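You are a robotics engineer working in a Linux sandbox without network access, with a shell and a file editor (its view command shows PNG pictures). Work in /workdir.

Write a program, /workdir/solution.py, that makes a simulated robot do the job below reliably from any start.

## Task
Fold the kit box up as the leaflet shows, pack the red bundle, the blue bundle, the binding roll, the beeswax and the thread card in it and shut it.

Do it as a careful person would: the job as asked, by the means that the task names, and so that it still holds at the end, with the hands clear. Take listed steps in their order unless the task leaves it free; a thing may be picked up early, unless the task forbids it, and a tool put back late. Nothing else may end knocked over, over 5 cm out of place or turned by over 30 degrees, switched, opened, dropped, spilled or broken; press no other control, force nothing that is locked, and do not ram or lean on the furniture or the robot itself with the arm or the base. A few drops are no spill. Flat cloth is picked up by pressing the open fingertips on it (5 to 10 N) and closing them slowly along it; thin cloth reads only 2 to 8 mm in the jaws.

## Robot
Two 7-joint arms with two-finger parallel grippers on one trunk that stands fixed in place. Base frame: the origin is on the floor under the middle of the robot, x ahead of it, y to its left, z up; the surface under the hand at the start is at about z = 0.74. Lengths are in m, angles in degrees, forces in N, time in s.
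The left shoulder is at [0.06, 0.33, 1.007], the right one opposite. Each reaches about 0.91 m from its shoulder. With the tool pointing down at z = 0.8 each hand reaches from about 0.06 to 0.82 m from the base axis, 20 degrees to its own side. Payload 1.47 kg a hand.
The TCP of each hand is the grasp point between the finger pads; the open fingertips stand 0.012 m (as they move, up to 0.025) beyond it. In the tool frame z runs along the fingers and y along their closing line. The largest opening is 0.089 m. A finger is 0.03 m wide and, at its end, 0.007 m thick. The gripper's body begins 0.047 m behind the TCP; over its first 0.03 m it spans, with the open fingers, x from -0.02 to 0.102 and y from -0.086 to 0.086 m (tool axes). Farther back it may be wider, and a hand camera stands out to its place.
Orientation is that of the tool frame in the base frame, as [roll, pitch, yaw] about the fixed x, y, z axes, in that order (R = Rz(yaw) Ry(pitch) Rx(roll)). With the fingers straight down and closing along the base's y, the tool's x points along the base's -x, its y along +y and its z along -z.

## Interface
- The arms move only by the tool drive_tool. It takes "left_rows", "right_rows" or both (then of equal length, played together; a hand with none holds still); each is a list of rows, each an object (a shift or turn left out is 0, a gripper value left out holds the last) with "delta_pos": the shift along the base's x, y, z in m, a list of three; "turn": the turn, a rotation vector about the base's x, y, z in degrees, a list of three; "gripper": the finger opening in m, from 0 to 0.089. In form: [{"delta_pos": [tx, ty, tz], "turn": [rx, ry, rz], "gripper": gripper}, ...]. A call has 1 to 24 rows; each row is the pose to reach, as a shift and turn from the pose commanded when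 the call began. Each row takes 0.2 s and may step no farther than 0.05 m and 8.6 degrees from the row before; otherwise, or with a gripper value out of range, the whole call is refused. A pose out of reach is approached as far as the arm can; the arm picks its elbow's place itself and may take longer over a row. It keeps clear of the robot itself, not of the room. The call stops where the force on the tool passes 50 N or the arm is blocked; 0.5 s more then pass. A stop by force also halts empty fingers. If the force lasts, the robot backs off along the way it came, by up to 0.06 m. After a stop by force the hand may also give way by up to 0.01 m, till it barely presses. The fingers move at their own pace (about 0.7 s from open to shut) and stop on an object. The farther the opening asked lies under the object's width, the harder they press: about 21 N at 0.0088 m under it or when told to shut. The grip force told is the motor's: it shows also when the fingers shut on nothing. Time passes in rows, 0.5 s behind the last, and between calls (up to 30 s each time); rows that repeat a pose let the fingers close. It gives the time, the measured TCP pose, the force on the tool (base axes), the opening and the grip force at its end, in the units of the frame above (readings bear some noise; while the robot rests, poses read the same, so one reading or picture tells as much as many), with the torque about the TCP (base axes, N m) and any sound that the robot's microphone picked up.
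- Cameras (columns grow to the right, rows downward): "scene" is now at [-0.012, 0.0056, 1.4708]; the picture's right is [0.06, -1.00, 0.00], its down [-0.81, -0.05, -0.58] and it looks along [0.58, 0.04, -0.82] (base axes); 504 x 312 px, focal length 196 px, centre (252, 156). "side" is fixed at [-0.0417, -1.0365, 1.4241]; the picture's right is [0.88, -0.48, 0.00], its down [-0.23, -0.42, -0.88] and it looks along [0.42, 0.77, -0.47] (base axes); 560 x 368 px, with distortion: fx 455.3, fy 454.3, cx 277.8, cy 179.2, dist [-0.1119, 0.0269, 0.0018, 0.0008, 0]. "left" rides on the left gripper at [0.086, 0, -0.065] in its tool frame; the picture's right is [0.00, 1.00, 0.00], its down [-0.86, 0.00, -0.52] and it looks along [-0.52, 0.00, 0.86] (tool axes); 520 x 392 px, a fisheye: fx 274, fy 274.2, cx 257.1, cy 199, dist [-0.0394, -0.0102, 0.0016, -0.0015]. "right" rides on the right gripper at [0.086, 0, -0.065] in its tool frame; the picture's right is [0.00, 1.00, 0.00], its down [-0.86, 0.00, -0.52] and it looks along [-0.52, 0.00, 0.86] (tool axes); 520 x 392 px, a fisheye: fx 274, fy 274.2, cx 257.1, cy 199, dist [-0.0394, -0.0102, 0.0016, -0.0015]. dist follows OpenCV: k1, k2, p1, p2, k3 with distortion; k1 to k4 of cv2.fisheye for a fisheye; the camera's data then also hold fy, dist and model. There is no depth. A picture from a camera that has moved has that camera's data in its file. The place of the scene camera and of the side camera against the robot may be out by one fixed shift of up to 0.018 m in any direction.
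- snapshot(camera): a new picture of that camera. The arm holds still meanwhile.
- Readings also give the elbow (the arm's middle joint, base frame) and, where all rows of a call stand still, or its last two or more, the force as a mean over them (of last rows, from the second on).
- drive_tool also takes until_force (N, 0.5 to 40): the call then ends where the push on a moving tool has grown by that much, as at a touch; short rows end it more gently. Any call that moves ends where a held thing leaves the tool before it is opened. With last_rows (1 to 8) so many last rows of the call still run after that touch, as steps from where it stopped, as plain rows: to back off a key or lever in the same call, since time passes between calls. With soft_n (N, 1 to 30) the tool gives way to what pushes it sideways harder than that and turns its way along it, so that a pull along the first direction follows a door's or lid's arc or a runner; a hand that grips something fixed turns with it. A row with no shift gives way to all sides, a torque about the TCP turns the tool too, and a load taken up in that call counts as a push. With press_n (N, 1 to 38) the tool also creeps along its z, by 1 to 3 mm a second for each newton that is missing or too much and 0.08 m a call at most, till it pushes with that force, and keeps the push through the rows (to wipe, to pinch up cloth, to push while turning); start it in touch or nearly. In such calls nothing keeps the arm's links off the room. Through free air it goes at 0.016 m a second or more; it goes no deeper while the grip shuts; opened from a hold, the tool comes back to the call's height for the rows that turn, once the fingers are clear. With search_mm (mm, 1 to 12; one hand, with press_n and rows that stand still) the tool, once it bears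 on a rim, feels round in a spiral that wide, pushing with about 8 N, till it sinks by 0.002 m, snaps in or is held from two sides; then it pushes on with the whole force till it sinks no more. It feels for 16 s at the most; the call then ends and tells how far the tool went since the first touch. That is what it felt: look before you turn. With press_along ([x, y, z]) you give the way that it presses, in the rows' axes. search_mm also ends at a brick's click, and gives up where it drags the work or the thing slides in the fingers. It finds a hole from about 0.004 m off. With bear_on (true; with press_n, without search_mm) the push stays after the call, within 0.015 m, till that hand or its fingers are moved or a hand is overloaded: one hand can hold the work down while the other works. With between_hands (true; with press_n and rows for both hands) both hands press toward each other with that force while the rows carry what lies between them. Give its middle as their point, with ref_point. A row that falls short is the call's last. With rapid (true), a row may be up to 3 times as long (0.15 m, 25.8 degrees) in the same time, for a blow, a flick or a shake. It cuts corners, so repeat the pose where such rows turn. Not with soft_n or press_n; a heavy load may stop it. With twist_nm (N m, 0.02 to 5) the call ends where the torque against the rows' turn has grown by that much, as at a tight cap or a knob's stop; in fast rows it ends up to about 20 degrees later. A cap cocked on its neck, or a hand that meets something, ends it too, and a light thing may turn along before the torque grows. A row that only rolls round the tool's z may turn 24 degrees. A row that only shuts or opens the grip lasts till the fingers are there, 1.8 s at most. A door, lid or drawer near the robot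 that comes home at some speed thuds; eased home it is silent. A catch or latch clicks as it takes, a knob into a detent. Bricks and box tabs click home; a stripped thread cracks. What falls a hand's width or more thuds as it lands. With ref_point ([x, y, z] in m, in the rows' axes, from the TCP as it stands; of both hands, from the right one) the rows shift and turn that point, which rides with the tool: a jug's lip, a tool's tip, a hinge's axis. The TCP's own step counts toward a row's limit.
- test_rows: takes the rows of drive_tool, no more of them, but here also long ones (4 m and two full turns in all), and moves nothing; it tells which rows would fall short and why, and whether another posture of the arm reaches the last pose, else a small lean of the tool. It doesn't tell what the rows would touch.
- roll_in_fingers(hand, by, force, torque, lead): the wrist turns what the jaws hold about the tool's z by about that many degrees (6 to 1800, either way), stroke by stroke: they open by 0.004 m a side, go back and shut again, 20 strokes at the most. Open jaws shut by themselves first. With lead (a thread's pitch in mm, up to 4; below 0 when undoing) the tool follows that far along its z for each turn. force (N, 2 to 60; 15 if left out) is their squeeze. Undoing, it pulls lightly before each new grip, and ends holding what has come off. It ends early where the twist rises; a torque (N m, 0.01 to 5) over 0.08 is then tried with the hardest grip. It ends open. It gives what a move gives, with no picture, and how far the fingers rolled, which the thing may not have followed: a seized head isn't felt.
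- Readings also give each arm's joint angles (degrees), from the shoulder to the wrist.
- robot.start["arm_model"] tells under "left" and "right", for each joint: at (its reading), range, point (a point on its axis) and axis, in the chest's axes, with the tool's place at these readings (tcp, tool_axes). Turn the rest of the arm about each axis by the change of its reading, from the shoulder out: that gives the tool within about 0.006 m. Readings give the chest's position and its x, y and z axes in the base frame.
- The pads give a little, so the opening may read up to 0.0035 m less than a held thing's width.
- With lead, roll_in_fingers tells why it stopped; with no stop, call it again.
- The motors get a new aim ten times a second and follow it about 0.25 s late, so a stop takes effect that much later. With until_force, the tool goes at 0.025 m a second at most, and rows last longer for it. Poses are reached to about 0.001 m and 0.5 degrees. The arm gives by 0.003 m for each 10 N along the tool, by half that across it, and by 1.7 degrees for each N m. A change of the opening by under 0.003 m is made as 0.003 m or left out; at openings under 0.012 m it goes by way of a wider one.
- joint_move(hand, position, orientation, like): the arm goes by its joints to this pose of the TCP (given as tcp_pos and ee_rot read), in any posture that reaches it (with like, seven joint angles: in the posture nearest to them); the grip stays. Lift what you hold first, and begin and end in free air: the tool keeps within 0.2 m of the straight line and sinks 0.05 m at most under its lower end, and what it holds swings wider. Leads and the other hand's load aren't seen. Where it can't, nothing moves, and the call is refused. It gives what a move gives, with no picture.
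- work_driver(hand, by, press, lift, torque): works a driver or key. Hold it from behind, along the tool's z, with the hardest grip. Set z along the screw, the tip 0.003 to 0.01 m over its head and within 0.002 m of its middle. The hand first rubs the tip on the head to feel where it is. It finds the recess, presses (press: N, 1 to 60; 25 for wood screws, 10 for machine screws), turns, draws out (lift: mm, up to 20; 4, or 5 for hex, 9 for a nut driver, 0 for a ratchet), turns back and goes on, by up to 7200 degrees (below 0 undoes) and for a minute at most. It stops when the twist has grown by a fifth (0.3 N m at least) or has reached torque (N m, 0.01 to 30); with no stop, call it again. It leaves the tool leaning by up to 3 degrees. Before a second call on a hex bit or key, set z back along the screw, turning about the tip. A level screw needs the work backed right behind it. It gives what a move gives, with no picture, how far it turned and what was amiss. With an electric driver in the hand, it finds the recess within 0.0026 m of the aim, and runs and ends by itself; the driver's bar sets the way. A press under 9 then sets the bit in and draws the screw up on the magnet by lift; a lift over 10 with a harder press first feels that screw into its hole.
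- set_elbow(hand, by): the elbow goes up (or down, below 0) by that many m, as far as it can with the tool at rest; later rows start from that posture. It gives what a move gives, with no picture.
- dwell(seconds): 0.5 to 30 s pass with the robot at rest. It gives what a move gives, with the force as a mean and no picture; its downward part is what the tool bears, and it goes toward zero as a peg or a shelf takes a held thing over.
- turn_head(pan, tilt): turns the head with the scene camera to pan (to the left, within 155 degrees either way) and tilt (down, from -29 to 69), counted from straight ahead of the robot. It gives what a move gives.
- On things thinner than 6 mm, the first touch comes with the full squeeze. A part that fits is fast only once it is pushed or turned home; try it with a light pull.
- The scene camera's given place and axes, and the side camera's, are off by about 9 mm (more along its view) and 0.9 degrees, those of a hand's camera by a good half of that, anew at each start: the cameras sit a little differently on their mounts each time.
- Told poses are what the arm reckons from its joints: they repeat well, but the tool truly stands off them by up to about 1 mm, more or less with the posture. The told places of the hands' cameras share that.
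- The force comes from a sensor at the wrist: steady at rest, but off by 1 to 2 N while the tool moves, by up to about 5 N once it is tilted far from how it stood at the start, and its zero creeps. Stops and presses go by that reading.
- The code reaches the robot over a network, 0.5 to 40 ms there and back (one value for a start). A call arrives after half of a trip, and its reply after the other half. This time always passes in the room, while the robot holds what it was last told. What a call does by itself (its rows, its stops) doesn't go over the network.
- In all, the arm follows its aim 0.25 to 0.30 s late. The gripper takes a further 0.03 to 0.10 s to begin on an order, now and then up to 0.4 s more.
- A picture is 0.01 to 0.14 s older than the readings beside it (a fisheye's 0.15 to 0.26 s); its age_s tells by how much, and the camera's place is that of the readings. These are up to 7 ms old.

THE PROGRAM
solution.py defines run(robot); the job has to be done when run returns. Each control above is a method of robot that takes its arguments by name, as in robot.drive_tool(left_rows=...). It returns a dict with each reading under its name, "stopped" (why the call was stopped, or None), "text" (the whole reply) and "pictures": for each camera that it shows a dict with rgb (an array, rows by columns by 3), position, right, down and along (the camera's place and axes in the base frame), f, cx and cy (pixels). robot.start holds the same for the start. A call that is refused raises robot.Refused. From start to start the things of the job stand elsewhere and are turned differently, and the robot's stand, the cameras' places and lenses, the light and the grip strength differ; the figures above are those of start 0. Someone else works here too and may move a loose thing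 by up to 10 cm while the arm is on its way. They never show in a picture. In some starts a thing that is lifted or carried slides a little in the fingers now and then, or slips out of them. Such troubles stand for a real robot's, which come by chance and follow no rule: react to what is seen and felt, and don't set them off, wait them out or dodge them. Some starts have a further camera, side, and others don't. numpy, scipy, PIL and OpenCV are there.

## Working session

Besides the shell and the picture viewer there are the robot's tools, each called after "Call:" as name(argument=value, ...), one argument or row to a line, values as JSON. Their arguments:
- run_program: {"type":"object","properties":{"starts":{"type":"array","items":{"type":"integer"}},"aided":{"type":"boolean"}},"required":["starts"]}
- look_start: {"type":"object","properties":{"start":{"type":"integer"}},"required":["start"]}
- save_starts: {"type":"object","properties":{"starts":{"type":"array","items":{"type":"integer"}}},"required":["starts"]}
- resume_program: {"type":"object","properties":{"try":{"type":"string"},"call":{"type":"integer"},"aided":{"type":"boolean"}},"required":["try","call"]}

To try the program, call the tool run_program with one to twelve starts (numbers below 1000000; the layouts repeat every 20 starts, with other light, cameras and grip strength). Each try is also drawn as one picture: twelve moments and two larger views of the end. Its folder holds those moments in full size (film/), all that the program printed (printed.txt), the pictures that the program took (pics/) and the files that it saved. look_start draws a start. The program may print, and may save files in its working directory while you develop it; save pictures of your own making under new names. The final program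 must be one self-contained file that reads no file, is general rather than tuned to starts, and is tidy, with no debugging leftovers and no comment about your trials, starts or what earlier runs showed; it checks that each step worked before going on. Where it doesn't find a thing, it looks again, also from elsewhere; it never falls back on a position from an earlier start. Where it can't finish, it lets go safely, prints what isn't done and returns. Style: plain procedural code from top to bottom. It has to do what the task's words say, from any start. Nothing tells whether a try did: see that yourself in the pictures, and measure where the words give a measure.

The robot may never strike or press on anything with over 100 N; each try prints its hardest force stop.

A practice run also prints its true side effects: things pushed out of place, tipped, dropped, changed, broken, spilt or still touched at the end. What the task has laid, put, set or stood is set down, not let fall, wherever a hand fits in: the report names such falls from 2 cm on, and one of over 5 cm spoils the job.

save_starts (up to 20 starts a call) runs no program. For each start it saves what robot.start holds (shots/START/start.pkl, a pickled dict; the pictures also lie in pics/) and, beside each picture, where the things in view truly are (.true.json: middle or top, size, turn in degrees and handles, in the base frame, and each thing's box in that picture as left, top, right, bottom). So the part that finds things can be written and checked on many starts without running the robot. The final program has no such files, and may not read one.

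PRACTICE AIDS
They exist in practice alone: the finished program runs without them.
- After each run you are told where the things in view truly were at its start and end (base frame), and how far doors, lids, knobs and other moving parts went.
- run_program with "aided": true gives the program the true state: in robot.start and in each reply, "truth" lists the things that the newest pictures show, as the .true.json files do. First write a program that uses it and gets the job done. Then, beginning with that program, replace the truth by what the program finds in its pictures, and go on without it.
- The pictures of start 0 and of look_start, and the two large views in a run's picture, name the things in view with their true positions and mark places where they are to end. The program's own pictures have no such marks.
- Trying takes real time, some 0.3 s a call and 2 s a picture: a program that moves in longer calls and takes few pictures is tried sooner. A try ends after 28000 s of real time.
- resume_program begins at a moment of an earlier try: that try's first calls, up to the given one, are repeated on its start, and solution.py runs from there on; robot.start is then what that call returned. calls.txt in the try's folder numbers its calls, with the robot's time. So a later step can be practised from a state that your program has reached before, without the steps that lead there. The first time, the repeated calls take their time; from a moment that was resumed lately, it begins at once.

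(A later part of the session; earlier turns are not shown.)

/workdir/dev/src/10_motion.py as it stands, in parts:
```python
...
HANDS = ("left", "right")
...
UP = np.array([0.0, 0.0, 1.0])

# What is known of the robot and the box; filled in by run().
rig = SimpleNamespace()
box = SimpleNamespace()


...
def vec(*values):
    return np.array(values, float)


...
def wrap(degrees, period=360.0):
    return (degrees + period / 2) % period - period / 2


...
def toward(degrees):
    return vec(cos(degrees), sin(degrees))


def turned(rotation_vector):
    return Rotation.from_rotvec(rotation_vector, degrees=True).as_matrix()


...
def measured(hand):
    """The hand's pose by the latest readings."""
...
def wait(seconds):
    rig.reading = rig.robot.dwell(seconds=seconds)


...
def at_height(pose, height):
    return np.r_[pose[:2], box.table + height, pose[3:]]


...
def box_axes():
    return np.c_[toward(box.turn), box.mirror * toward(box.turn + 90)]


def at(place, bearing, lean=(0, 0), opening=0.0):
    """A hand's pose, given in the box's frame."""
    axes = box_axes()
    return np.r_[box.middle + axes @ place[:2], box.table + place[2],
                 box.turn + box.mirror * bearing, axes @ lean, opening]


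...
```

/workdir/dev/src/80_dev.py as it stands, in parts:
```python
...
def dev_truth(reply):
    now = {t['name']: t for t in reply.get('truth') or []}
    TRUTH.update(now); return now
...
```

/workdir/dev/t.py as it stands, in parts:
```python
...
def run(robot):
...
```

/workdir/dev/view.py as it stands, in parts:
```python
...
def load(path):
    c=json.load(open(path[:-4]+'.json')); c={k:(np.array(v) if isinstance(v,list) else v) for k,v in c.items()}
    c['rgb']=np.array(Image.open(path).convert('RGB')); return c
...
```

```bash
cd /workdir; python3 - <<'E'
import re
s=open('dev/src/10_motion.py').read()
s=s.replace('''# What is known of the robot and the box; filled in by run().
rig = SimpleNamespace()
box = SimpleNamespace()
''','''# What is known of the robot, the table and the box; filled in as the job goes on.
rig = SimpleNamespace()
table = SimpleNamespace()
box = SimpleNamespace()
''').replace('box.table','table.top')
open('dev/src/10_motion.py','w').write(s)
for f in ('30_fold','80_dev'):
    s=open(f'dev/src/{f}.py').read().replace('box.table','table.top'); open(f'dev/src/{f}.py','w').write(s)
E
cat > dev/src/20_see.py <<'E'


# ---------------------------------------------------------------- pictures
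UNSEEN, OTHER, MAT, CARD, WHITE, RED, BLUE, YELLOW, ORANGE, PURPLE = range(10)
MAT_TINT = vec(-0.26, 0.23)     # log(red / green) and log(blue / green) of the table's mat


def as_view(hand, shot):
    """A hand camera's picture with its pixels sorted by colour; the mat serves as the white balance."""
    rgb = cv2.GaussianBlur(shot["rgb"].astype(np.float32), (0, 0), 0.7) + 4
    tint = np.log(rgb[..., ::2] / rgb[..., 1:2])
    mat = (tint[..., 0] < -0.12) & (tint[..., 1] > 0.1) & (rgb[..., 2] > 60)
    if mat.mean() > 0.04:
        rig.balance[hand] = np.median(tint[mat], axis=0) - MAT_TINT, np.median(rgb[mat][:, 1])
    cast, level = rig.balance[hand]
    red, blue = np.moveaxis(tint - cast, 2, 0)
    light = rgb.max(axis=2) / level
    rows, columns = np.indices(light.shape)
    rules = {
        UNSEEN: (light < 0.3) | (rows > 335) | (np.hypot(rows - shot["cy"], columns - shot["cx"]) > 0.93 * shot["f"]),
        RED: (red > 0.55) & (abs(blue) < 0.3 * red),
        PURPLE: (red > 0.08) & (blue > 0.35),
        BLUE: (red < -0.25) & (blue > 0.45) & (light > 0.75),
        MAT: (red < -0.08) & (blue > 0.05) & (blue - red > 0.24),
        WHITE: (abs(red) < 0.13) & (abs(blue) < 0.17) & (light > 1.25),
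        YELLOW: (red < 0.085) & (blue < -0.3),
        ORANGE: (red > 0.12) & (blue < -0.52) & (light > 1.15),
        CARD: (red > 0.085) & (blue < -0.17),
    }
    return SimpleNamespace(hand=hand, shot=shot, warmth=rgb[..., 0] - rgb[..., 2], light=light,
                           colour=np.select(list(rules.values()), list(rules), OTHER).astype(np.uint8))


def look(*hands):
    """Let the arms come to rest and take a picture with each of these hands."""
    wait(0.6)
    return [as_view(hand, dev_shot(hand)) for hand in hands]


def camera_frame(view):
    """The camera's place and axes, corrected for how it truly sits on its mount."""
    axes = np.c_[view.shot["right"], view.shot["down"], view.shot["along"]]
    mount = rig.mount[view.hand]
    return view.shot["position"] + axes @ mount[:3], axes @ turned(mount[3:])


def project(view, points):
    """The pixels at which a fisheye picture shows these points."""
    place, axes = camera_frame(view)
    local = (points - place) @ axes
    aside = np.hypot(local[..., 0], local[..., 1]) + 1e-9
    angle = np.minimum(np.arctan2(aside, local[..., 2]), 1.4)
    stretch = angle * np.polyval(np.r_[view.shot["dist"][::-1], 1], angle ** 2) / aside
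    return local[..., :2] * stretch[..., None] * (view.shot["f"], view.shot["fy"]) + (view.shot["cx"], view.shot["cy"])


def sample(image, pixels, order=0):
    return map_coordinates(image, [pixels[..., 1], pixels[..., 0]], order=order)


def grid(low, high, step):
    return np.stack(np.meshgrid(*(np.arange(a, b, step) for a, b in zip(low, high)), indexing="ij"), axis=-1)


def from_above(view, places, height):
    """The colours that the picture shows at these places of a level plane."""
    return sample(view.colour, project(view, np.dstack([places, np.full(places.shape[:2], table.top + height)])))


def rated(colours, ratings, otherwise):
    """A number for each colour; what is unseen counts for nothing."""
    values = np.full(PURPLE + 1, otherwise, np.float32)
    values[[UNSEEN, *ratings]] = [0, *ratings.values()]
    return values[colours]


def spun(points, degrees):
    return points @ turned([0, 0, degrees])[:2, :2].T


def rectangle(length, width):
    return vec((1, 1), (-1, 1), (-1, -1), (1, -1)) * (length / 2, width / 2)


def best_match(places, layers, turns, margin):
    """Where and how turned a shape best covers high ratings and has low ones round it.

    Each layer is a map of ratings over `places` and the shape's polygons. Returns the score, the place and the turn.
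    """
    step = places[1, 0, 0] - places[0, 0, 0]
    best = -np.inf, None, None
    for turn in turns:
        scores = 0
        for ratings, polygons in layers:
            half = math.ceil((max(np.linalg.norm(p, axis=1).max() for p in polygons) + margin) / step) + 1
            fine = np.zeros((6 * half + 3,) * 2, np.uint8)
            for polygon in polygons:
                cv2.fillPoly(fine, [np.round((spun(polygon, turn)[:, ::-1] / step + half) * 48 + 16).astype(np.int32)], 1, shift=4)
            ring = (cv2.distanceTransform(1 - fine, cv2.DIST_L2, 3) < 3 * margin / step) & (fine == 0)
            stencil = 9 * cv2.resize(fine / fine.sum() - ring / ring.sum(), (2 * half + 1,) * 2, interpolation=cv2.INTER_AREA)
            scores = scores + cv2.filter2D(ratings, -1, stencil, borderType=cv2.BORDER_CONSTANT)
        peak = np.unravel_index(scores.argmax(), scores.shape)
        if scores[peak] > best[0]:
            best = float(scores[peak]), places[peak], float(turn)
    return best


# ---------------------------------------------------------------- the table, the leaflet and the loose things
LEAFLET = vec(0.193, 0.42, 0.265)   # depth, width and height of its sloping stand

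# The outlines have the direction in which the fingers close as their x; `period` is the turn after which they look the same.
THINGS = {
    "red bundle": SimpleNamespace(colour=RED, outline=rectangle(0.048, 0.09), height=0.018, period=180),
    "blue bundle": SimpleNamespace(colour=BLUE, outline=rectangle(0.048, 0.09), height=0.018, period=180),
    "binding roll": SimpleNamespace(colour=YELLOW, outline=0.0242 * toward(np.arange(7.5, 360, 15)).T, height=0.02, period=15),
    "beeswax": SimpleNamespace(colour=ORANGE, outline=0.025 * toward(np.arange(30, 360, 60)).T, height=0.018, period=60),
    "thread card": SimpleNamespace(colour=PURPLE, outline=rectangle(0.044, 0.056), height=0.016, period=180),
}


def find_table(views):
    """Measure where the mat ends at the front and at both sides."""
    places = grid((0.1, -1.0), (0.8, 1.1), 0.004)
    seen = np.array([from_above(view, places, 0) for view in views])
    votes = rated(seen, {MAT: 1, YELLOW: 1, CARD: 0}, -1).sum(axis=0).clip(-1, 1)
    xs, ys = places[:, 0, 0], places[0, :, 1]
    table.edge = xs[np.cumsum(votes[:, abs(ys - 0.07) < 0.45].sum(axis=1)).argmin()]
    tally = np.cumsum(votes[abs(xs - table.edge - 0.17) < 0.13].sum(axis=0))
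    table.right, table.left = ys[tally[ys < 0].argmin()], ys[tally.argmax()]


def find_leaflet(views):
    """Measure where the leaflet stands. Returns whether it was found."""
    places = grid((table.edge + 0.2, -0.6), (table.edge + 0.9, 0.7), 0.005)
    seen = np.array([from_above(view, places, 0) for view in views])
    ratings = np.where((seen == MAT).any(axis=0), -1, (seen == WHITE).any(axis=0)).astype(np.float32)
    foot = rectangle(0.08, LEAFLET[1]) + (0.04, 0)
    ratings[1:] -= 0 * ratings[:-1]
    score, place, turn = best_match(places, [(ratings, [foot])], np.arange(-30, 31, 2), 0.02)
    if score > 0.4:
        table.leaflet = SimpleNamespace(place=place + toward(turn) * LEAFLET[0] / 2, turn=turn)
    return score


def spot(view, name, low, high, lifted=0.0):
    """Look for a thing within a rectangle of the table. Returns the match's score, its place and its turn."""
    thing = THINGS[name]
    height = lifted + thing.height * 0.7

    def match(places, turns):
        ratings = rated(from_above(view, places, height), {thing.colour: 1, WHITE: 0.3}, -1)
        return best_match(places, [(ratings, [thing.outline])], turns, 0.007)
    _, place, turn = match(grid(low, high, 0.004), np.arange(0, thing.period, 15))
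    return match(grid(place - 0.07, place + 0.07, 0.001), turn + np.arange(-16, 17, 2) * (thing.period > 15))


# ---------------------------------------------------------------- the blank, panel by panel

def panel(parent, out, crease, corners, symmetric=False):
    """A panel that hangs on `parent` by a crease that far along `out`; lengths are given in mm."""
    corners = vec(*corners) / 1000
    if symmetric:
        corners = np.r_[corners, corners[::-1] * (-1, 1)]
    points, runs = [], []
    for a, b in zip(corners, np.roll(corners, -1, axis=0)):
        count = math.ceil(np.linalg.norm(b - a) / 0.006)
        points += [a + (b - a) * (k + 0.5) / count for k in range(count)]
        runs += [(b - a) / np.linalg.norm(b - a)] * count
    rim = np.concatenate([np.linspace(a, b, 6)[:-1] for a, b in zip(corners, np.roll(corners, -1, axis=0))])
    return SimpleNamespace(parent=parent, out=vec(*out, 0), crease=crease / 1000, rim=rim, points=vec(*points), runs=vec(*runs))


BOARD = 0.003
SIDES = {1: "far", -1: "near"}
PANELS = {
    "floor": panel(None, (0, 0), 0, [(91.5, -96.6), (91.5, 96.6)], True),
    "front wall": panel("floor", (0, 1), 96.6, [(93.5, 96.6), (93.5, 144.6)], True),
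    "wall top": panel("front wall", (0, 1), 144.6, [(89.3, 144.6), (89.3, 151.3)], True),
    "inner wall": panel("wall top", (0, 1), 151.3, [(89.3, 151.3), (87, 198), (67, 198), (66, 200.8), (35, 200.8), (34, 198)], True),
    "back wall": panel("floor", (0, -1), 96.6, [(91.5, -96.6), (91.5, -144.6)], True),
    "lid": panel("back wall", (0, -1), 144.6, [(87, -144.6), (87, -327.6)], True),
    "flap": panel("lid", (0, -1), 327.6, [(83, -327.6), (71, -366)], True),
}
for sign, word in SIDES.items():
    for part, hangs_on, way_out, distance, shape in (
            ("side", "floor", (sign, 0), 91.5, [(91.5, -94.5), (140, -94.5), (140, 94.5), (91.5, 94.5)]),
            ("front ear", word + " side", (0, 1), 93.2, [(95.8, 93.2), (138, 93.2), (138, 135), (128, 154.4), (95.8, 154.4)]),
            ("back ear", word + " side", (0, -1), 93.2, [(94.5, -93.2), (138, -93.2), (138, -130), (128, -149), (94.5, -149)]),
            ("wing", "lid", (sign, 0), 87, [(87, -151), (98, -155), (109, -164), (119, -177), (125.5, -190), (125.5, -305), (87, -320)])):
        PANELS[f"{word} {part}"] = panel(hangs_on, way_out, distance, [(sign * u, v) for u, v in shape])


def panel_frames():
    """For each panel the matrix and the shift that take a point of the flat blank to where it is now."""
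    level = np.eye(3)
    level[:2, :2] = box_axes()
    frames = {"floor": (level, np.r_[box.middle, table.top + BOARD / 2])}
    for name, part in list(PANELS.items())[1:]:
        axes, origin = frames[part.parent]
        bend, crease = turned(np.cross(part.out, UP) * box.folds[name]), part.out * part.crease
        frames[name] = axes @ bend, origin + axes @ (crease - bend @ crease)
    return frames


def placed(frame, flat, face=0.0):
    return flat @ frame[0][:, :2].T + frame[0][:, 2] * face * BOARD / 2 + frame[1]


def outline_points(view):
    """The points of the panels' edges that should stand out against the table in this picture.

    Returns their panels' numbers, their places on the flat blank, their pixels and their outward normals.
    """
    frames = panel_frames()
    covered = np.zeros(view.colour.shape, np.uint8)
    found = []
    for number, (name, part) in enumerate(PANELS.items()):
        for face in (-1, 1):
            cv2.fillPoly(covered, [np.round(16 * project(view, placed(frames[name], part.rim, face))).astype(np.int32)], 1, shift=4)
        lower, upper = (project(view, placed(frames[name], part.points, face)) for face in (-1, 1))
        along = project(view, placed(frames[name], part.points + 0.001 * part.runs, 1)) - upper
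        for normal in (along[:, ::-1] * (1, -1), along[:, ::-1] * (-1, 1)):
            normal = normal / (np.linalg.norm(normal, axis=1, keepdims=True) + 1e-9)
            face = np.sign(((upper - lower) * normal).sum(axis=1, keepdims=True))
            found.append(np.c_[np.full(len(face), number), part.points, face * BOARD / 2, np.where(face > 0, upper, lower), normal])
    found = np.concatenate(found)
    pixels, normals = found[:, 4:6], found[:, 6:]
    found = found[(sample(view.colour, pixels + 4 * normals) != UNSEEN) & (sample(view.colour, pixels - 4 * normals) != UNSEEN)
                  & (sum(sample(covered, pixels + gap * normals) for gap in (2.5, 5)) == 0)]
    return found[:, 0].astype(int), found[:, 1:4], found[:, 4:6], found[:, 6:]


def nearest_edges(view, pixels, normals, reach):
    """How far along each normal the picture changes from card to mat; NaN where it doesn't within reach."""
    offsets = np.arange(-reach - 3, reach + 3.1, 0.25)
    line = pixels[:, None] + offsets[:, None] * normals[:, None]
    warmth, colour = sample(view.warmth, line, 1), sample(view.colour, line)
    drop = (warmth[:, 8:-16] - warmth[:, 16:-8]) * np.isin(colour[:, :-24], (CARD, ORANGE)) * (colour[:, 24:] == MAT)
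    return np.where(drop.max(axis=1) > 12, offsets[12:-12][drop.argmax(axis=1)], np.nan)


def fit_box(views, loose=(), calibrate=False):
    """Fit the box's place, the angles of the `loose` folds and, if asked, the cameras' mounts to the outline in the pictures.

    Returns the share of the outline seen next to the mat that lies where the fit has it, and the panels that it lies on.
    """
    def take(change):
        values = start + change * doubt
        box.middle, box.turn = values[:2], values[2]
        box.folds.update(zip(loose, values[3:]))
        if calibrate:
            rig.mount = dict(zip(HANDS, values[-12:].reshape(2, 6)))

    def misses(change):
        take(change)
        axes, origins = map(np.array, zip(*panel_frames().values()))
        return np.concatenate([((project(view, np.einsum("nij,nj->ni", axes[number], flat) + origins[number]) - pixels) * normals).sum(axis=1)
                               for view, number, flat, pixels, normals in matches] + [change])
    start = np.r_[box.middle, box.turn, [box.folds[name] for name in loose], np.ravel([rig.mount[hand] for hand in HANDS] * calibrate)]
    doubt = np.r_[0.004, 0.004, 1.5, [8.0] * len(loose), ([0.003] * 3 + [0.4] * 3) * 2 * calibrate]
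    change = np.zeros(len(start))
    for reach in (20, 12, 6, 3):
        matches = []
        for view in views:
            number, flat, pixels, normals = outline_points(view)
            offset = nearest_edges(view, pixels, normals, reach)
            kept = np.isfinite(offset)
            matches.append((view, number[kept], flat[kept], (pixels + offset[:, None] * normals)[kept], normals[kept]))
        change = least_squares(misses, change, loss="soft_l1", f_scale=0.7, diff_step=None, max_nfev=12).x
        take(change)
    dev_fit(misses(change))
    return outline_agreement(views)


def outline_agreement(views):
    """For each panel, at how many points the pictures bear its outline out and at how many they gainsay it."""
    right, wrong = np.zeros((2, len(PANELS)))
    for view in views:
        number, _, pixels, normals = outline_points(view)
        inside, outside = (sample(view.colour, pixels + gap * normals) for gap in (-3, 3))
        np.add.at(right, number, np.isin(inside, (CARD, ORANGE)) & (outside == MAT))
        np.add.at(wrong, number, (inside == MAT) | (outside == CARD))
    return dict(zip(PANELS, right)), dict(zip(PANELS, wrong))


def search_box(views, turns):
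    """Search the whole table for the box, folded as it is now and turned from where it was by one of `turns`."""
    places = grid((0.1, -0.7), (1.0, 0.8), 0.006)
    frames = panel_frames()
    layers = []
    for view in views:
        eye = camera_frame(view)[0]
        rims = [placed(frames[name], part.rim) - eye for name, part in PANELS.items()]
        shadows = [eye[:2] + rim[:, :2] * ((table.top - eye[2]) / np.minimum(rim[:, 2:], -0.1)) - box.middle for rim in rims]
        layers.append((rated(from_above(view, places, 0), {CARD: 1, MAT: -1}, 0), shadows))
    _, box.middle, turn = best_match(places, layers, turns, 0.02)
    box.turn = wrap(box.turn + turn)
E
cat >> dev/src/80_dev.py <<'E'
DATA = []
def dev_shot(hand):
    r = rig.robot.snapshot(camera=hand); dev_truth(r)
    DATA.append(dict(hand=hand, view=r['pictures'][hand], truth=r.get('truth'), time=rig.reading['time'], pose=measured(hand), box={k: (v.copy() if hasattr(v, 'copy') else v) for k, v in vars(box).items()}, mount=dict(rig.mount), top=table.top))
    return r['pictures'][hand]
FITS = []
def dev_fit(m): FITS.append((len(m), float(np.median(abs(m)))))
E
cat > dev/lib.py <<'E'
import glob, pickle, time, sys
exec(''.join(open(f).read() for f in sorted(glob.glob('/workdir/dev/src/[1-8]*.py'))), globals())
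def reset():
    rig.balance = {h: (np.zeros(2), 110.) for h in HANDS}; rig.mount = {h: np.zeros(6) for h in HANDS}; table.top = 0.74
    box.middle, box.turn, box.mirror, box.folds = vec(0.5, 0), 0., 1, dict.fromkeys(PANELS, 0.)
PAL = np.array([(0,0,0),(90,90,90),(60,90,140),(190,150,100),(255,255,255),(255,0,0),(0,200,255),(200,255,0),(255,130,0),(160,0,255)], np.uint8)
def tile(ims, c=4, s=0.75):
    ims = list(ims)
    while len(ims) % c: ims.append(ims[0] * 0)
    m = np.vstack([np.hstack(ims[i:i + c]) for i in range(0, len(ims), c)])
    cv2.imwrite('/workdir/pics/v.png', cv2.resize(m, None, fx=s, fy=s, interpolation=cv2.INTER_AREA)[..., ::-1])
def overlay(v):
    im = np.ascontiguousarray(v.shot['rgb']).copy(); n, f, p, nr = outline_points(v); o = nearest_edges(v, p, nr, 3)
    for q, k in zip(p, o): cv2.circle(im, tuple(np.round(q * 16).astype(int).tolist()), 20, (0, 255, 0) if abs(k) < 1.5 else (255, 0, 0), -1, cv2.LINE_AA, 4)
    return im
E
cat > dev/v1.py <<'E'
exec(open('/workdir/dev/lib.py').read())
for s in (20, 21, 22):
    D = pickle.load(open(f'/workdir/runs/038_start{s}/data.pkl', 'rb')); T = D['truth']; reset()
    V = [as_view(d['hand'], d['view']) for d in D['data']]
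    t = time.time(); find_table(V[:4]); sc = find_leaflet(V[:4]); print(s, vars(table), sc, T['kit box leaflet']['centre'], T['kit box leaflet']['yaw'], time.time() - t)
    t = time.time(); search_box(V[:4], np.arange(0, 360, 4)); print(box.middle, box.turn, T['kit box']['centre'], T['kit box']['yaw'], time.time() - t)
    t = time.time(); r, w = fit_box(V[:4]); print(box.middle, box.turn, sum(r.values()), sum(w.values()), FITS[-1], time.time() - t)
    t = time.time(); r, w = fit_box(V[:10], calibrate=True); print(box.middle, box.turn, sum(r.values()), sum(w.values()), FITS[-1], time.time() - t, *[rig.mount[h] * [1e3,1e3,1e3,1,1,1] for h in HANDS])
    for k, n in enumerate(THINGS):
        t = time.time(); R = [spot(v, n, (table.edge, table.right), (1.0, table.left)) for v in V[:4]]; b = max(R, key=lambda r: r[0]); tt = T[n]
        tr = [x for x in D['data'][10 + k]['truth'] if x['name'] == n][0]; c = spot(V[10 + k], n, b[1] - 0.15, b[1] + 0.15)
        t0 = ([x for d in D['data'][:4] for x in d['truth'] if x['name'] == n] + [tr])[0]
        print('  ', n, np.round([r[0] for r in R], 2), np.round((b[1] - t0['centre'][:2]) * 1e3, 1), wrap(b[2] - t0['yaw'], THINGS[n].period), '| near', round(c[0], 2), np.round((c[1] - tr['centre'][:2]) * 1e3, 1), wrap(c[2] - tr['yaw'], THINGS[n].period), round(time.time() - t, 1))
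    if s == 21: tile([PAL[v.colour] for v in V[:4] + V[10:14]] + [overlay(v) for v in V[4:8]])
E
python3 dev/v1.py
```

```text
20 {'top': 0.74, 'edge': np.float64(0.30400000000000016), 'right': np.float64(-0.5879999999999996), 'left': np.float64(1.0680000000000018), 'leaflet': namespace(place=array([0.7703, 0.0483]), turn=-4.0)} 0.6713576912879944 [0.77, 0.034, 0.873] -90.0 0.12294793128967285
[0.448 0.14 ] -28.0 [0.44, 0.138, 0.742] 154.0 1.33994722366333
[0.4424 0.1419] -27.331630973535958 113.0 84.0 (163, 1.006686566943662) 0.17053508758544922
[0.4395 0.1373] -25.98397475973074 920.0 120.0 (970, 0.25411184082341787) 0.7076683044433594 [  9.7697  -0.2127 -16.0593   0.1054  -0.0276   0.4379] [ 8.612   6.358  -4.2095  0.0274 -0.5645  0.4165]
   red bundle [1.35 0.34 1.05 0.71] [ 0. -1.] 89.0 | near 1.2 [-1. -2.] 89.0 0.4
   blue bundle [0.97 0.34 0.91 0.71] [-263.  656.] -78.0 | near 0.65 [-262.  522.] -59.0 0.4
   binding roll [1.05 0.51 0.77 1.7 ] [-1.  0.] -1.0 | near 1.77 [-1.  0.] -1.0 0.2
   beeswax [0.73 1.22 0.63 0.56] [-2.  0.] 24.0 | near 1.31 [-2.  2.] 28.0 0.2
   thread card [0.85 1.24 0.66 1.38] [-5.  1.] -2.0 | near 1.53 [0. 1.] -2.0 0.3Traceback (most recent call last):
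  File "/workdir/dev/v1.py", line 5, in <module>
    t = time.time(); find_table(V[:4]); sc = find_leaflet(V[:4]); print(s, vars(table), sc, T['kit box leaflet']['centre'], T['kit box leaflet']['yaw'], time.time() - t)
                                                                                            ~^^^^^^^^^^^^^^^^^^^
KeyError: 'kit box leaflet'
```

View /workdir/pics/v.png

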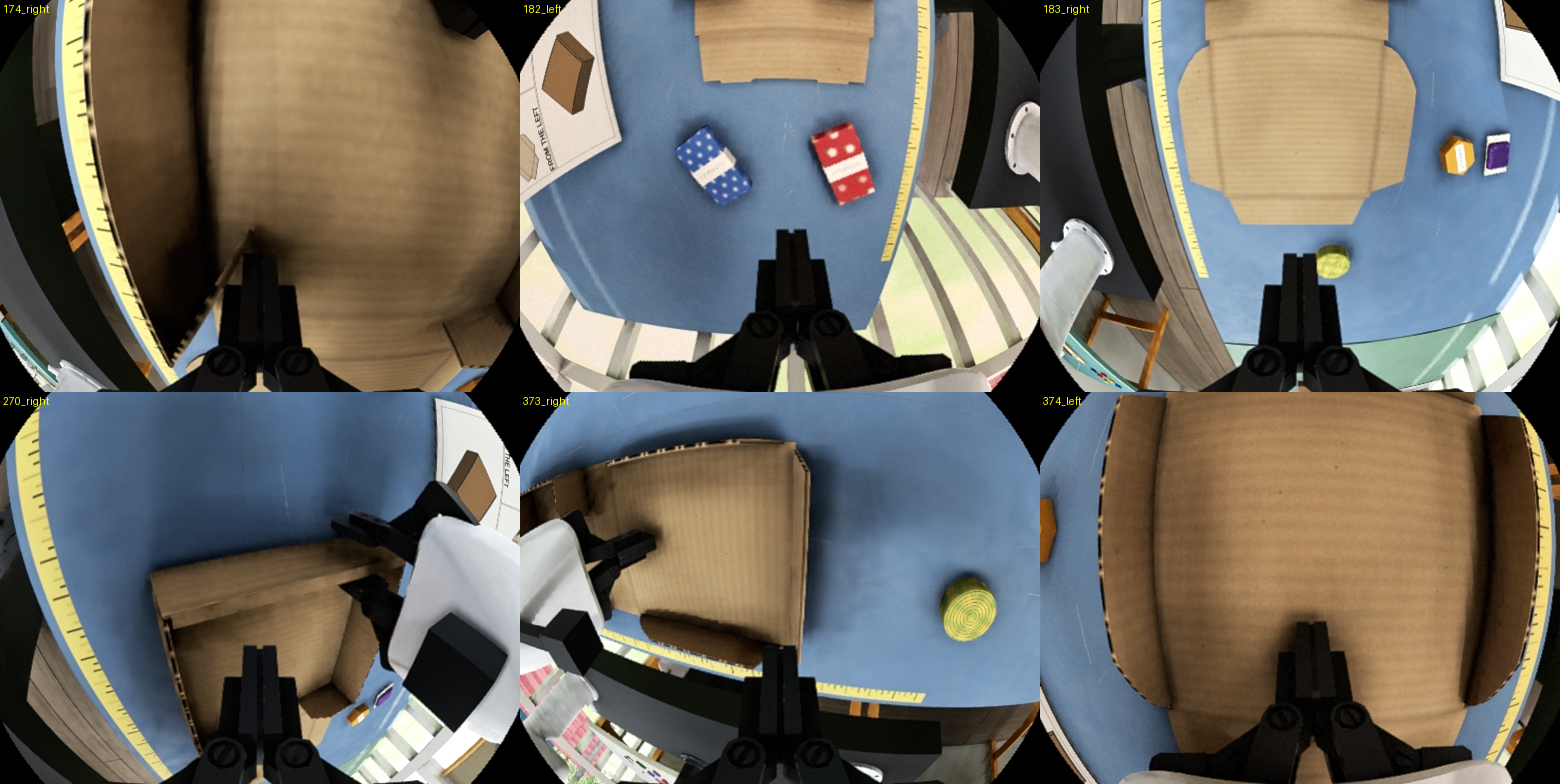

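```bash
cd /workdir; cat > dev/v2.py <<'E'
exec(open('/workdir/dev/lib.py').read())
ims=[]
for s in (20, 21, 22):
    D = pickle.load(open(f'/workdir/runs/038_start{s}/data.pkl', 'rb')); reset()
    V = [as_view(d['hand'], d['view']) for d in D['data']]
    ims += [PAL[V[k].colour] for k in (2,3,10,11)]
tile(ims)
E
python3 dev/v2.py
```

```text
(no output)
```

View /workdir/pics/v.png

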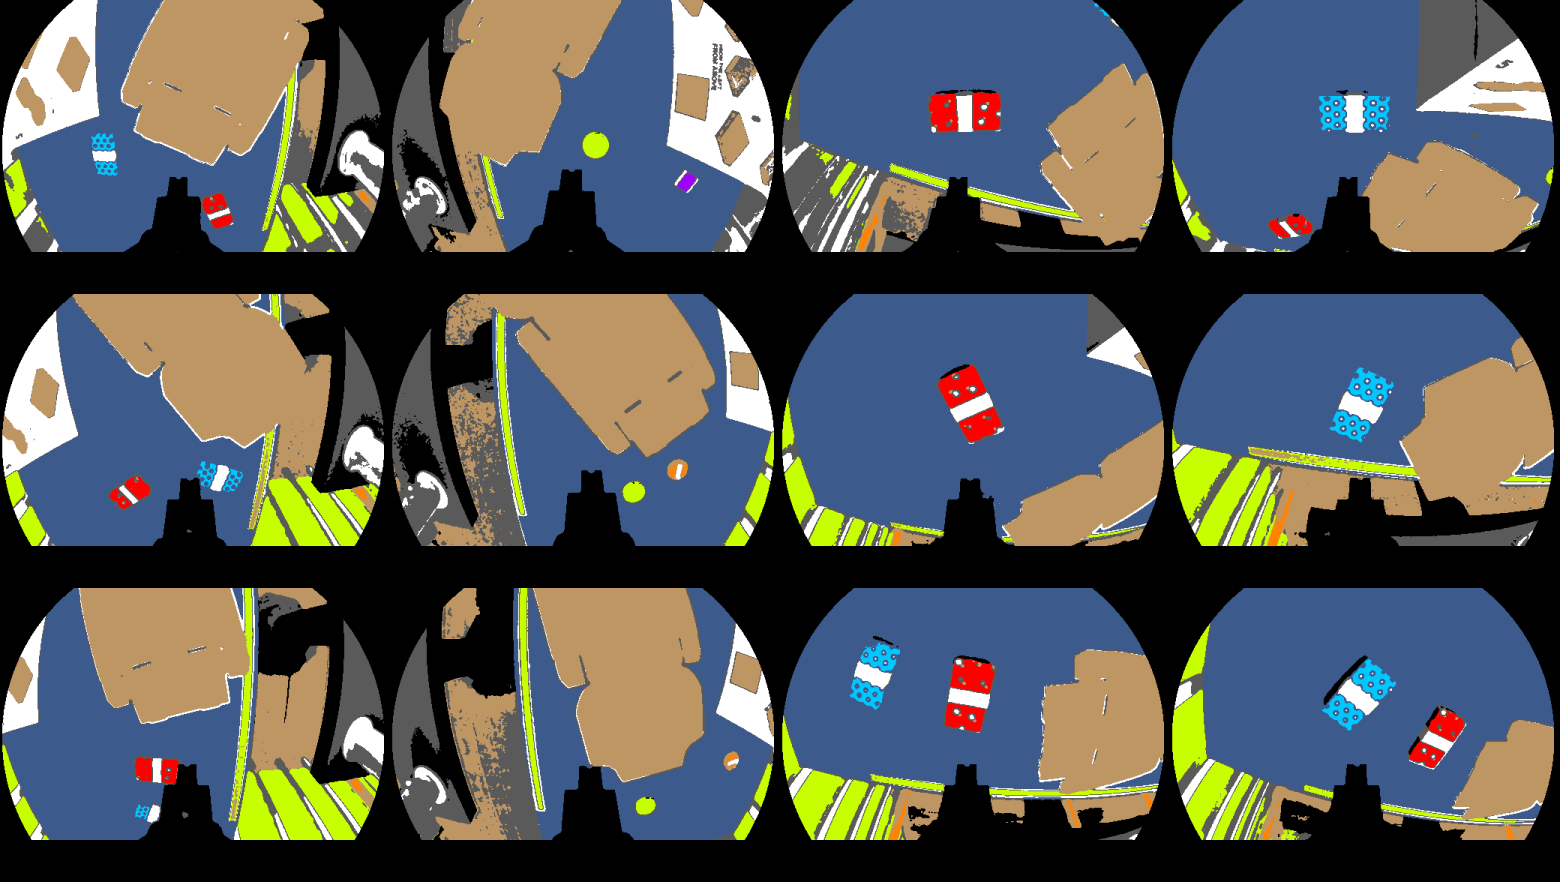

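```bash
cd /workdir; python3 - <<'E'
s=open('dev/src/20_see.py').read()
s=s.replace("YELLOW: (red < 0.085) & (blue < -0.3),","YELLOW: (red > -0.15) & (blue < -0.3) & (blue < -4.2 * red),")
s=s.replace("votes = rated(seen, {MAT: 1, YELLOW: 1, CARD: 0}, -1)","votes = rated(seen, {MAT: 1, YELLOW: 0, WHITE: 0, CARD: -0.1}, -1)")
s=s.replace("    ratings[1:] -= 0 * ratings[:-1]\n","")
s=s.replace('''        ratings = rated(from_above(view, places, height), {thing.colour: 1, WHITE: 0.3}, -1)
        return''','''        colours = from_above(view, places, height)
        step = places[1, 0, 0] - places[0, 0, 0]
        disc = cv2.getStructuringElement(cv2.MORPH_ELLIPSE, (2 * round(0.014 / step) + 1,) * 2)
        near = cv2.dilate((colours == thing.colour).astype(np.uint8), disc)
        own = (cv2.erode(near, disc) > 0) | (near > 0) & (colours == WHITE)
        ratings = np.where(own, 1, rated(colours, {}, -1))
        return''')
s=s.replace("np.add.at(wrong, number, (inside == MAT) | (outside == CARD))","np.add.at(wrong, number, inside == MAT)")
open('dev/src/20_see.py','w').write(s)
s=open('dev/v1.py').read()
s=s.replace("T['kit box leaflet']['centre'], T['kit box leaflet']['yaw']","[(t['centre'],t['yaw']) for n,t in T.items() if 'leaflet' in n]").replace("vars(table)","table.edge.round(3),table.right.round(3),table.left.round(3),table.leaflet").replace("if s == 21: tile([PAL[v.colour] for v in V[:4] + V[10:14]] + [overlay(v) for v in V[4:8]])","if s == 20: tile([overlay(v) for v in V[4:10]],3,1)")
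open('dev/v1.py','w').write(s)
E
python3 dev/v1.py
```

```text
20 0.304 -0.588 0.768 namespace(place=array([0.7703, 0.0483]), turn=-4.0) 0.6713576912879944 [([0.77, 0.034, 0.873], -90.0)] 0.11286664009094238
[0.448 0.14 ] -28.0 [0.44, 0.138, 0.742] 154.0 1.3297626972198486
[0.4424 0.1419] -27.331630973535958 113.0 61.0 (163, 1.006686566943662) 0.16908740997314453
[0.4395 0.1373] -25.98397475973074 920.0 0.0 (970, 0.25411184082341787) 0.6846868991851807 [  9.7697  -0.2127 -16.0593   0.1054  -0.0276   0.4379] [ 8.612   6.358  -4.2095  0.0274 -0.5645  0.4165]
   red bundle [1.71 0.34 1.38 0.47] [-1. -1.] 89.0 | near 1.55 [-2. -2.] 89.0 0.4
   blue bundle [0.44 0.34 1.45 0.47] [3. 1.] 89.0 | near 1.74 [0. 0.] 89.0 0.4
   binding roll [1.15 0.58 0.78 1.7 ] [-1.  0.] -1.0 | near 1.77 [-1.  0.] -1.0 0.2
   beeswax [0.22 1.67 0.56 0.56] [-2.  0.] 24.0 | near 1.73 [-2.  2.] 28.0 0.2
   thread card [0.3  1.45 0.59 1.57] [-5.  1.] 0.0 | near 1.76 [0. 1.] 0.0 0.3
21 0.356 -0.596 0.772 namespace(place=array([0.871 , 0.1218]), turn=10.0) 0.8181751370429993 [] 0.11194324493408203
[ 0.574 -0.004] -140.0 [0.569, -0.009, 0.742] 38.0 1.3987934589385986
[ 0.5728 -0.0045] -141.79959668809218 275.0 0.0 (292, 0.5063846943008365) 0.16270089149475098
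[ 0.5682 -0.0082] -141.67809365090704 1138.0 0.0 (1187, 0.2565508506165635) 0.6607058048248291 [-0.2012 -0.8773 -0.7117  0.5241  0.6985 -0.3001] [-5.4215  2.2762  1.2874 -0.1517  0.1363 -0.3519]
   red bundle [1.58 0.34 1.38 0.49] [2. 0.] -90.0 | near 1.65 [ 0. -2.] -90.0 0.4
   blue bundle [0.77 0.34 1.24 0.49] [-2. -7.] 88.0 | near 1.83 [-1. -2.] -90.0 0.4
   binding roll [0.72 1.68 0.55 1.34] [-1.  1.] -2.0 | near 1.76 [-1.  1.] -2.0 0.2
   beeswax [0.22 1.11 0.56 1.71] [ 4. -2.] -18.0 | near 1.78 [-1.  1.] -29.0 0.2
   thread card [0.3  1.65 0.62 0.63] [-1.  1.] 0.0 | near 1.72 [-1.  0.] 0.0 0.3
22 0.404 -0.588 0.76 namespace(place=array([0.919 , 0.0632]), turn=-10.0) 0.9572875499725342 [] 0.11549544334411621
[0.562 0.08 ] 16.0 [0.56, 0.081, 0.742] -166.0 1.344426155090332
[0.5604 0.0893] 14.654716976130565 195.0 52.0 (291, 1.1132407325243334) 0.1758432388305664
[0.5598 0.0813] 14.205214837390788 1232.0 0.0 (1333, 0.4985617760111238) 0.6154575347900391 [ 4.7822  0.218  -5.968  -0.3904 -0.0724 -0.1481] [-2.7501 -0.0811  9.0614 -0.7469  0.1313  0.2905]
   red bundle [0.97 0.34 1.19 0.51] [ 1. -7.] -90.0 | near 1.67 [-1.  0.] -90.0 0.4
   blue bundle [1.59 0.34 0.89 0.51] [ 1. -1.] -89.0 | near 1.66 [-1. -2.] -89.0 0.4
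   binding roll [0.54 1.51 0.54 1.35] [2. 2.] 5.0 | near 1.78 [2. 1.] 5.0 0.2
   beeswax [0.22 0.22 0.55 1.49] [2. 1.] -30.0 | near 1.82 [2. 1.] -27.0 0.2
   thread card [0.3  1.66 0.61 0.61] [1. 2.] 0.0 | near 1.74 [2. 1.] 0.0 0.3
```

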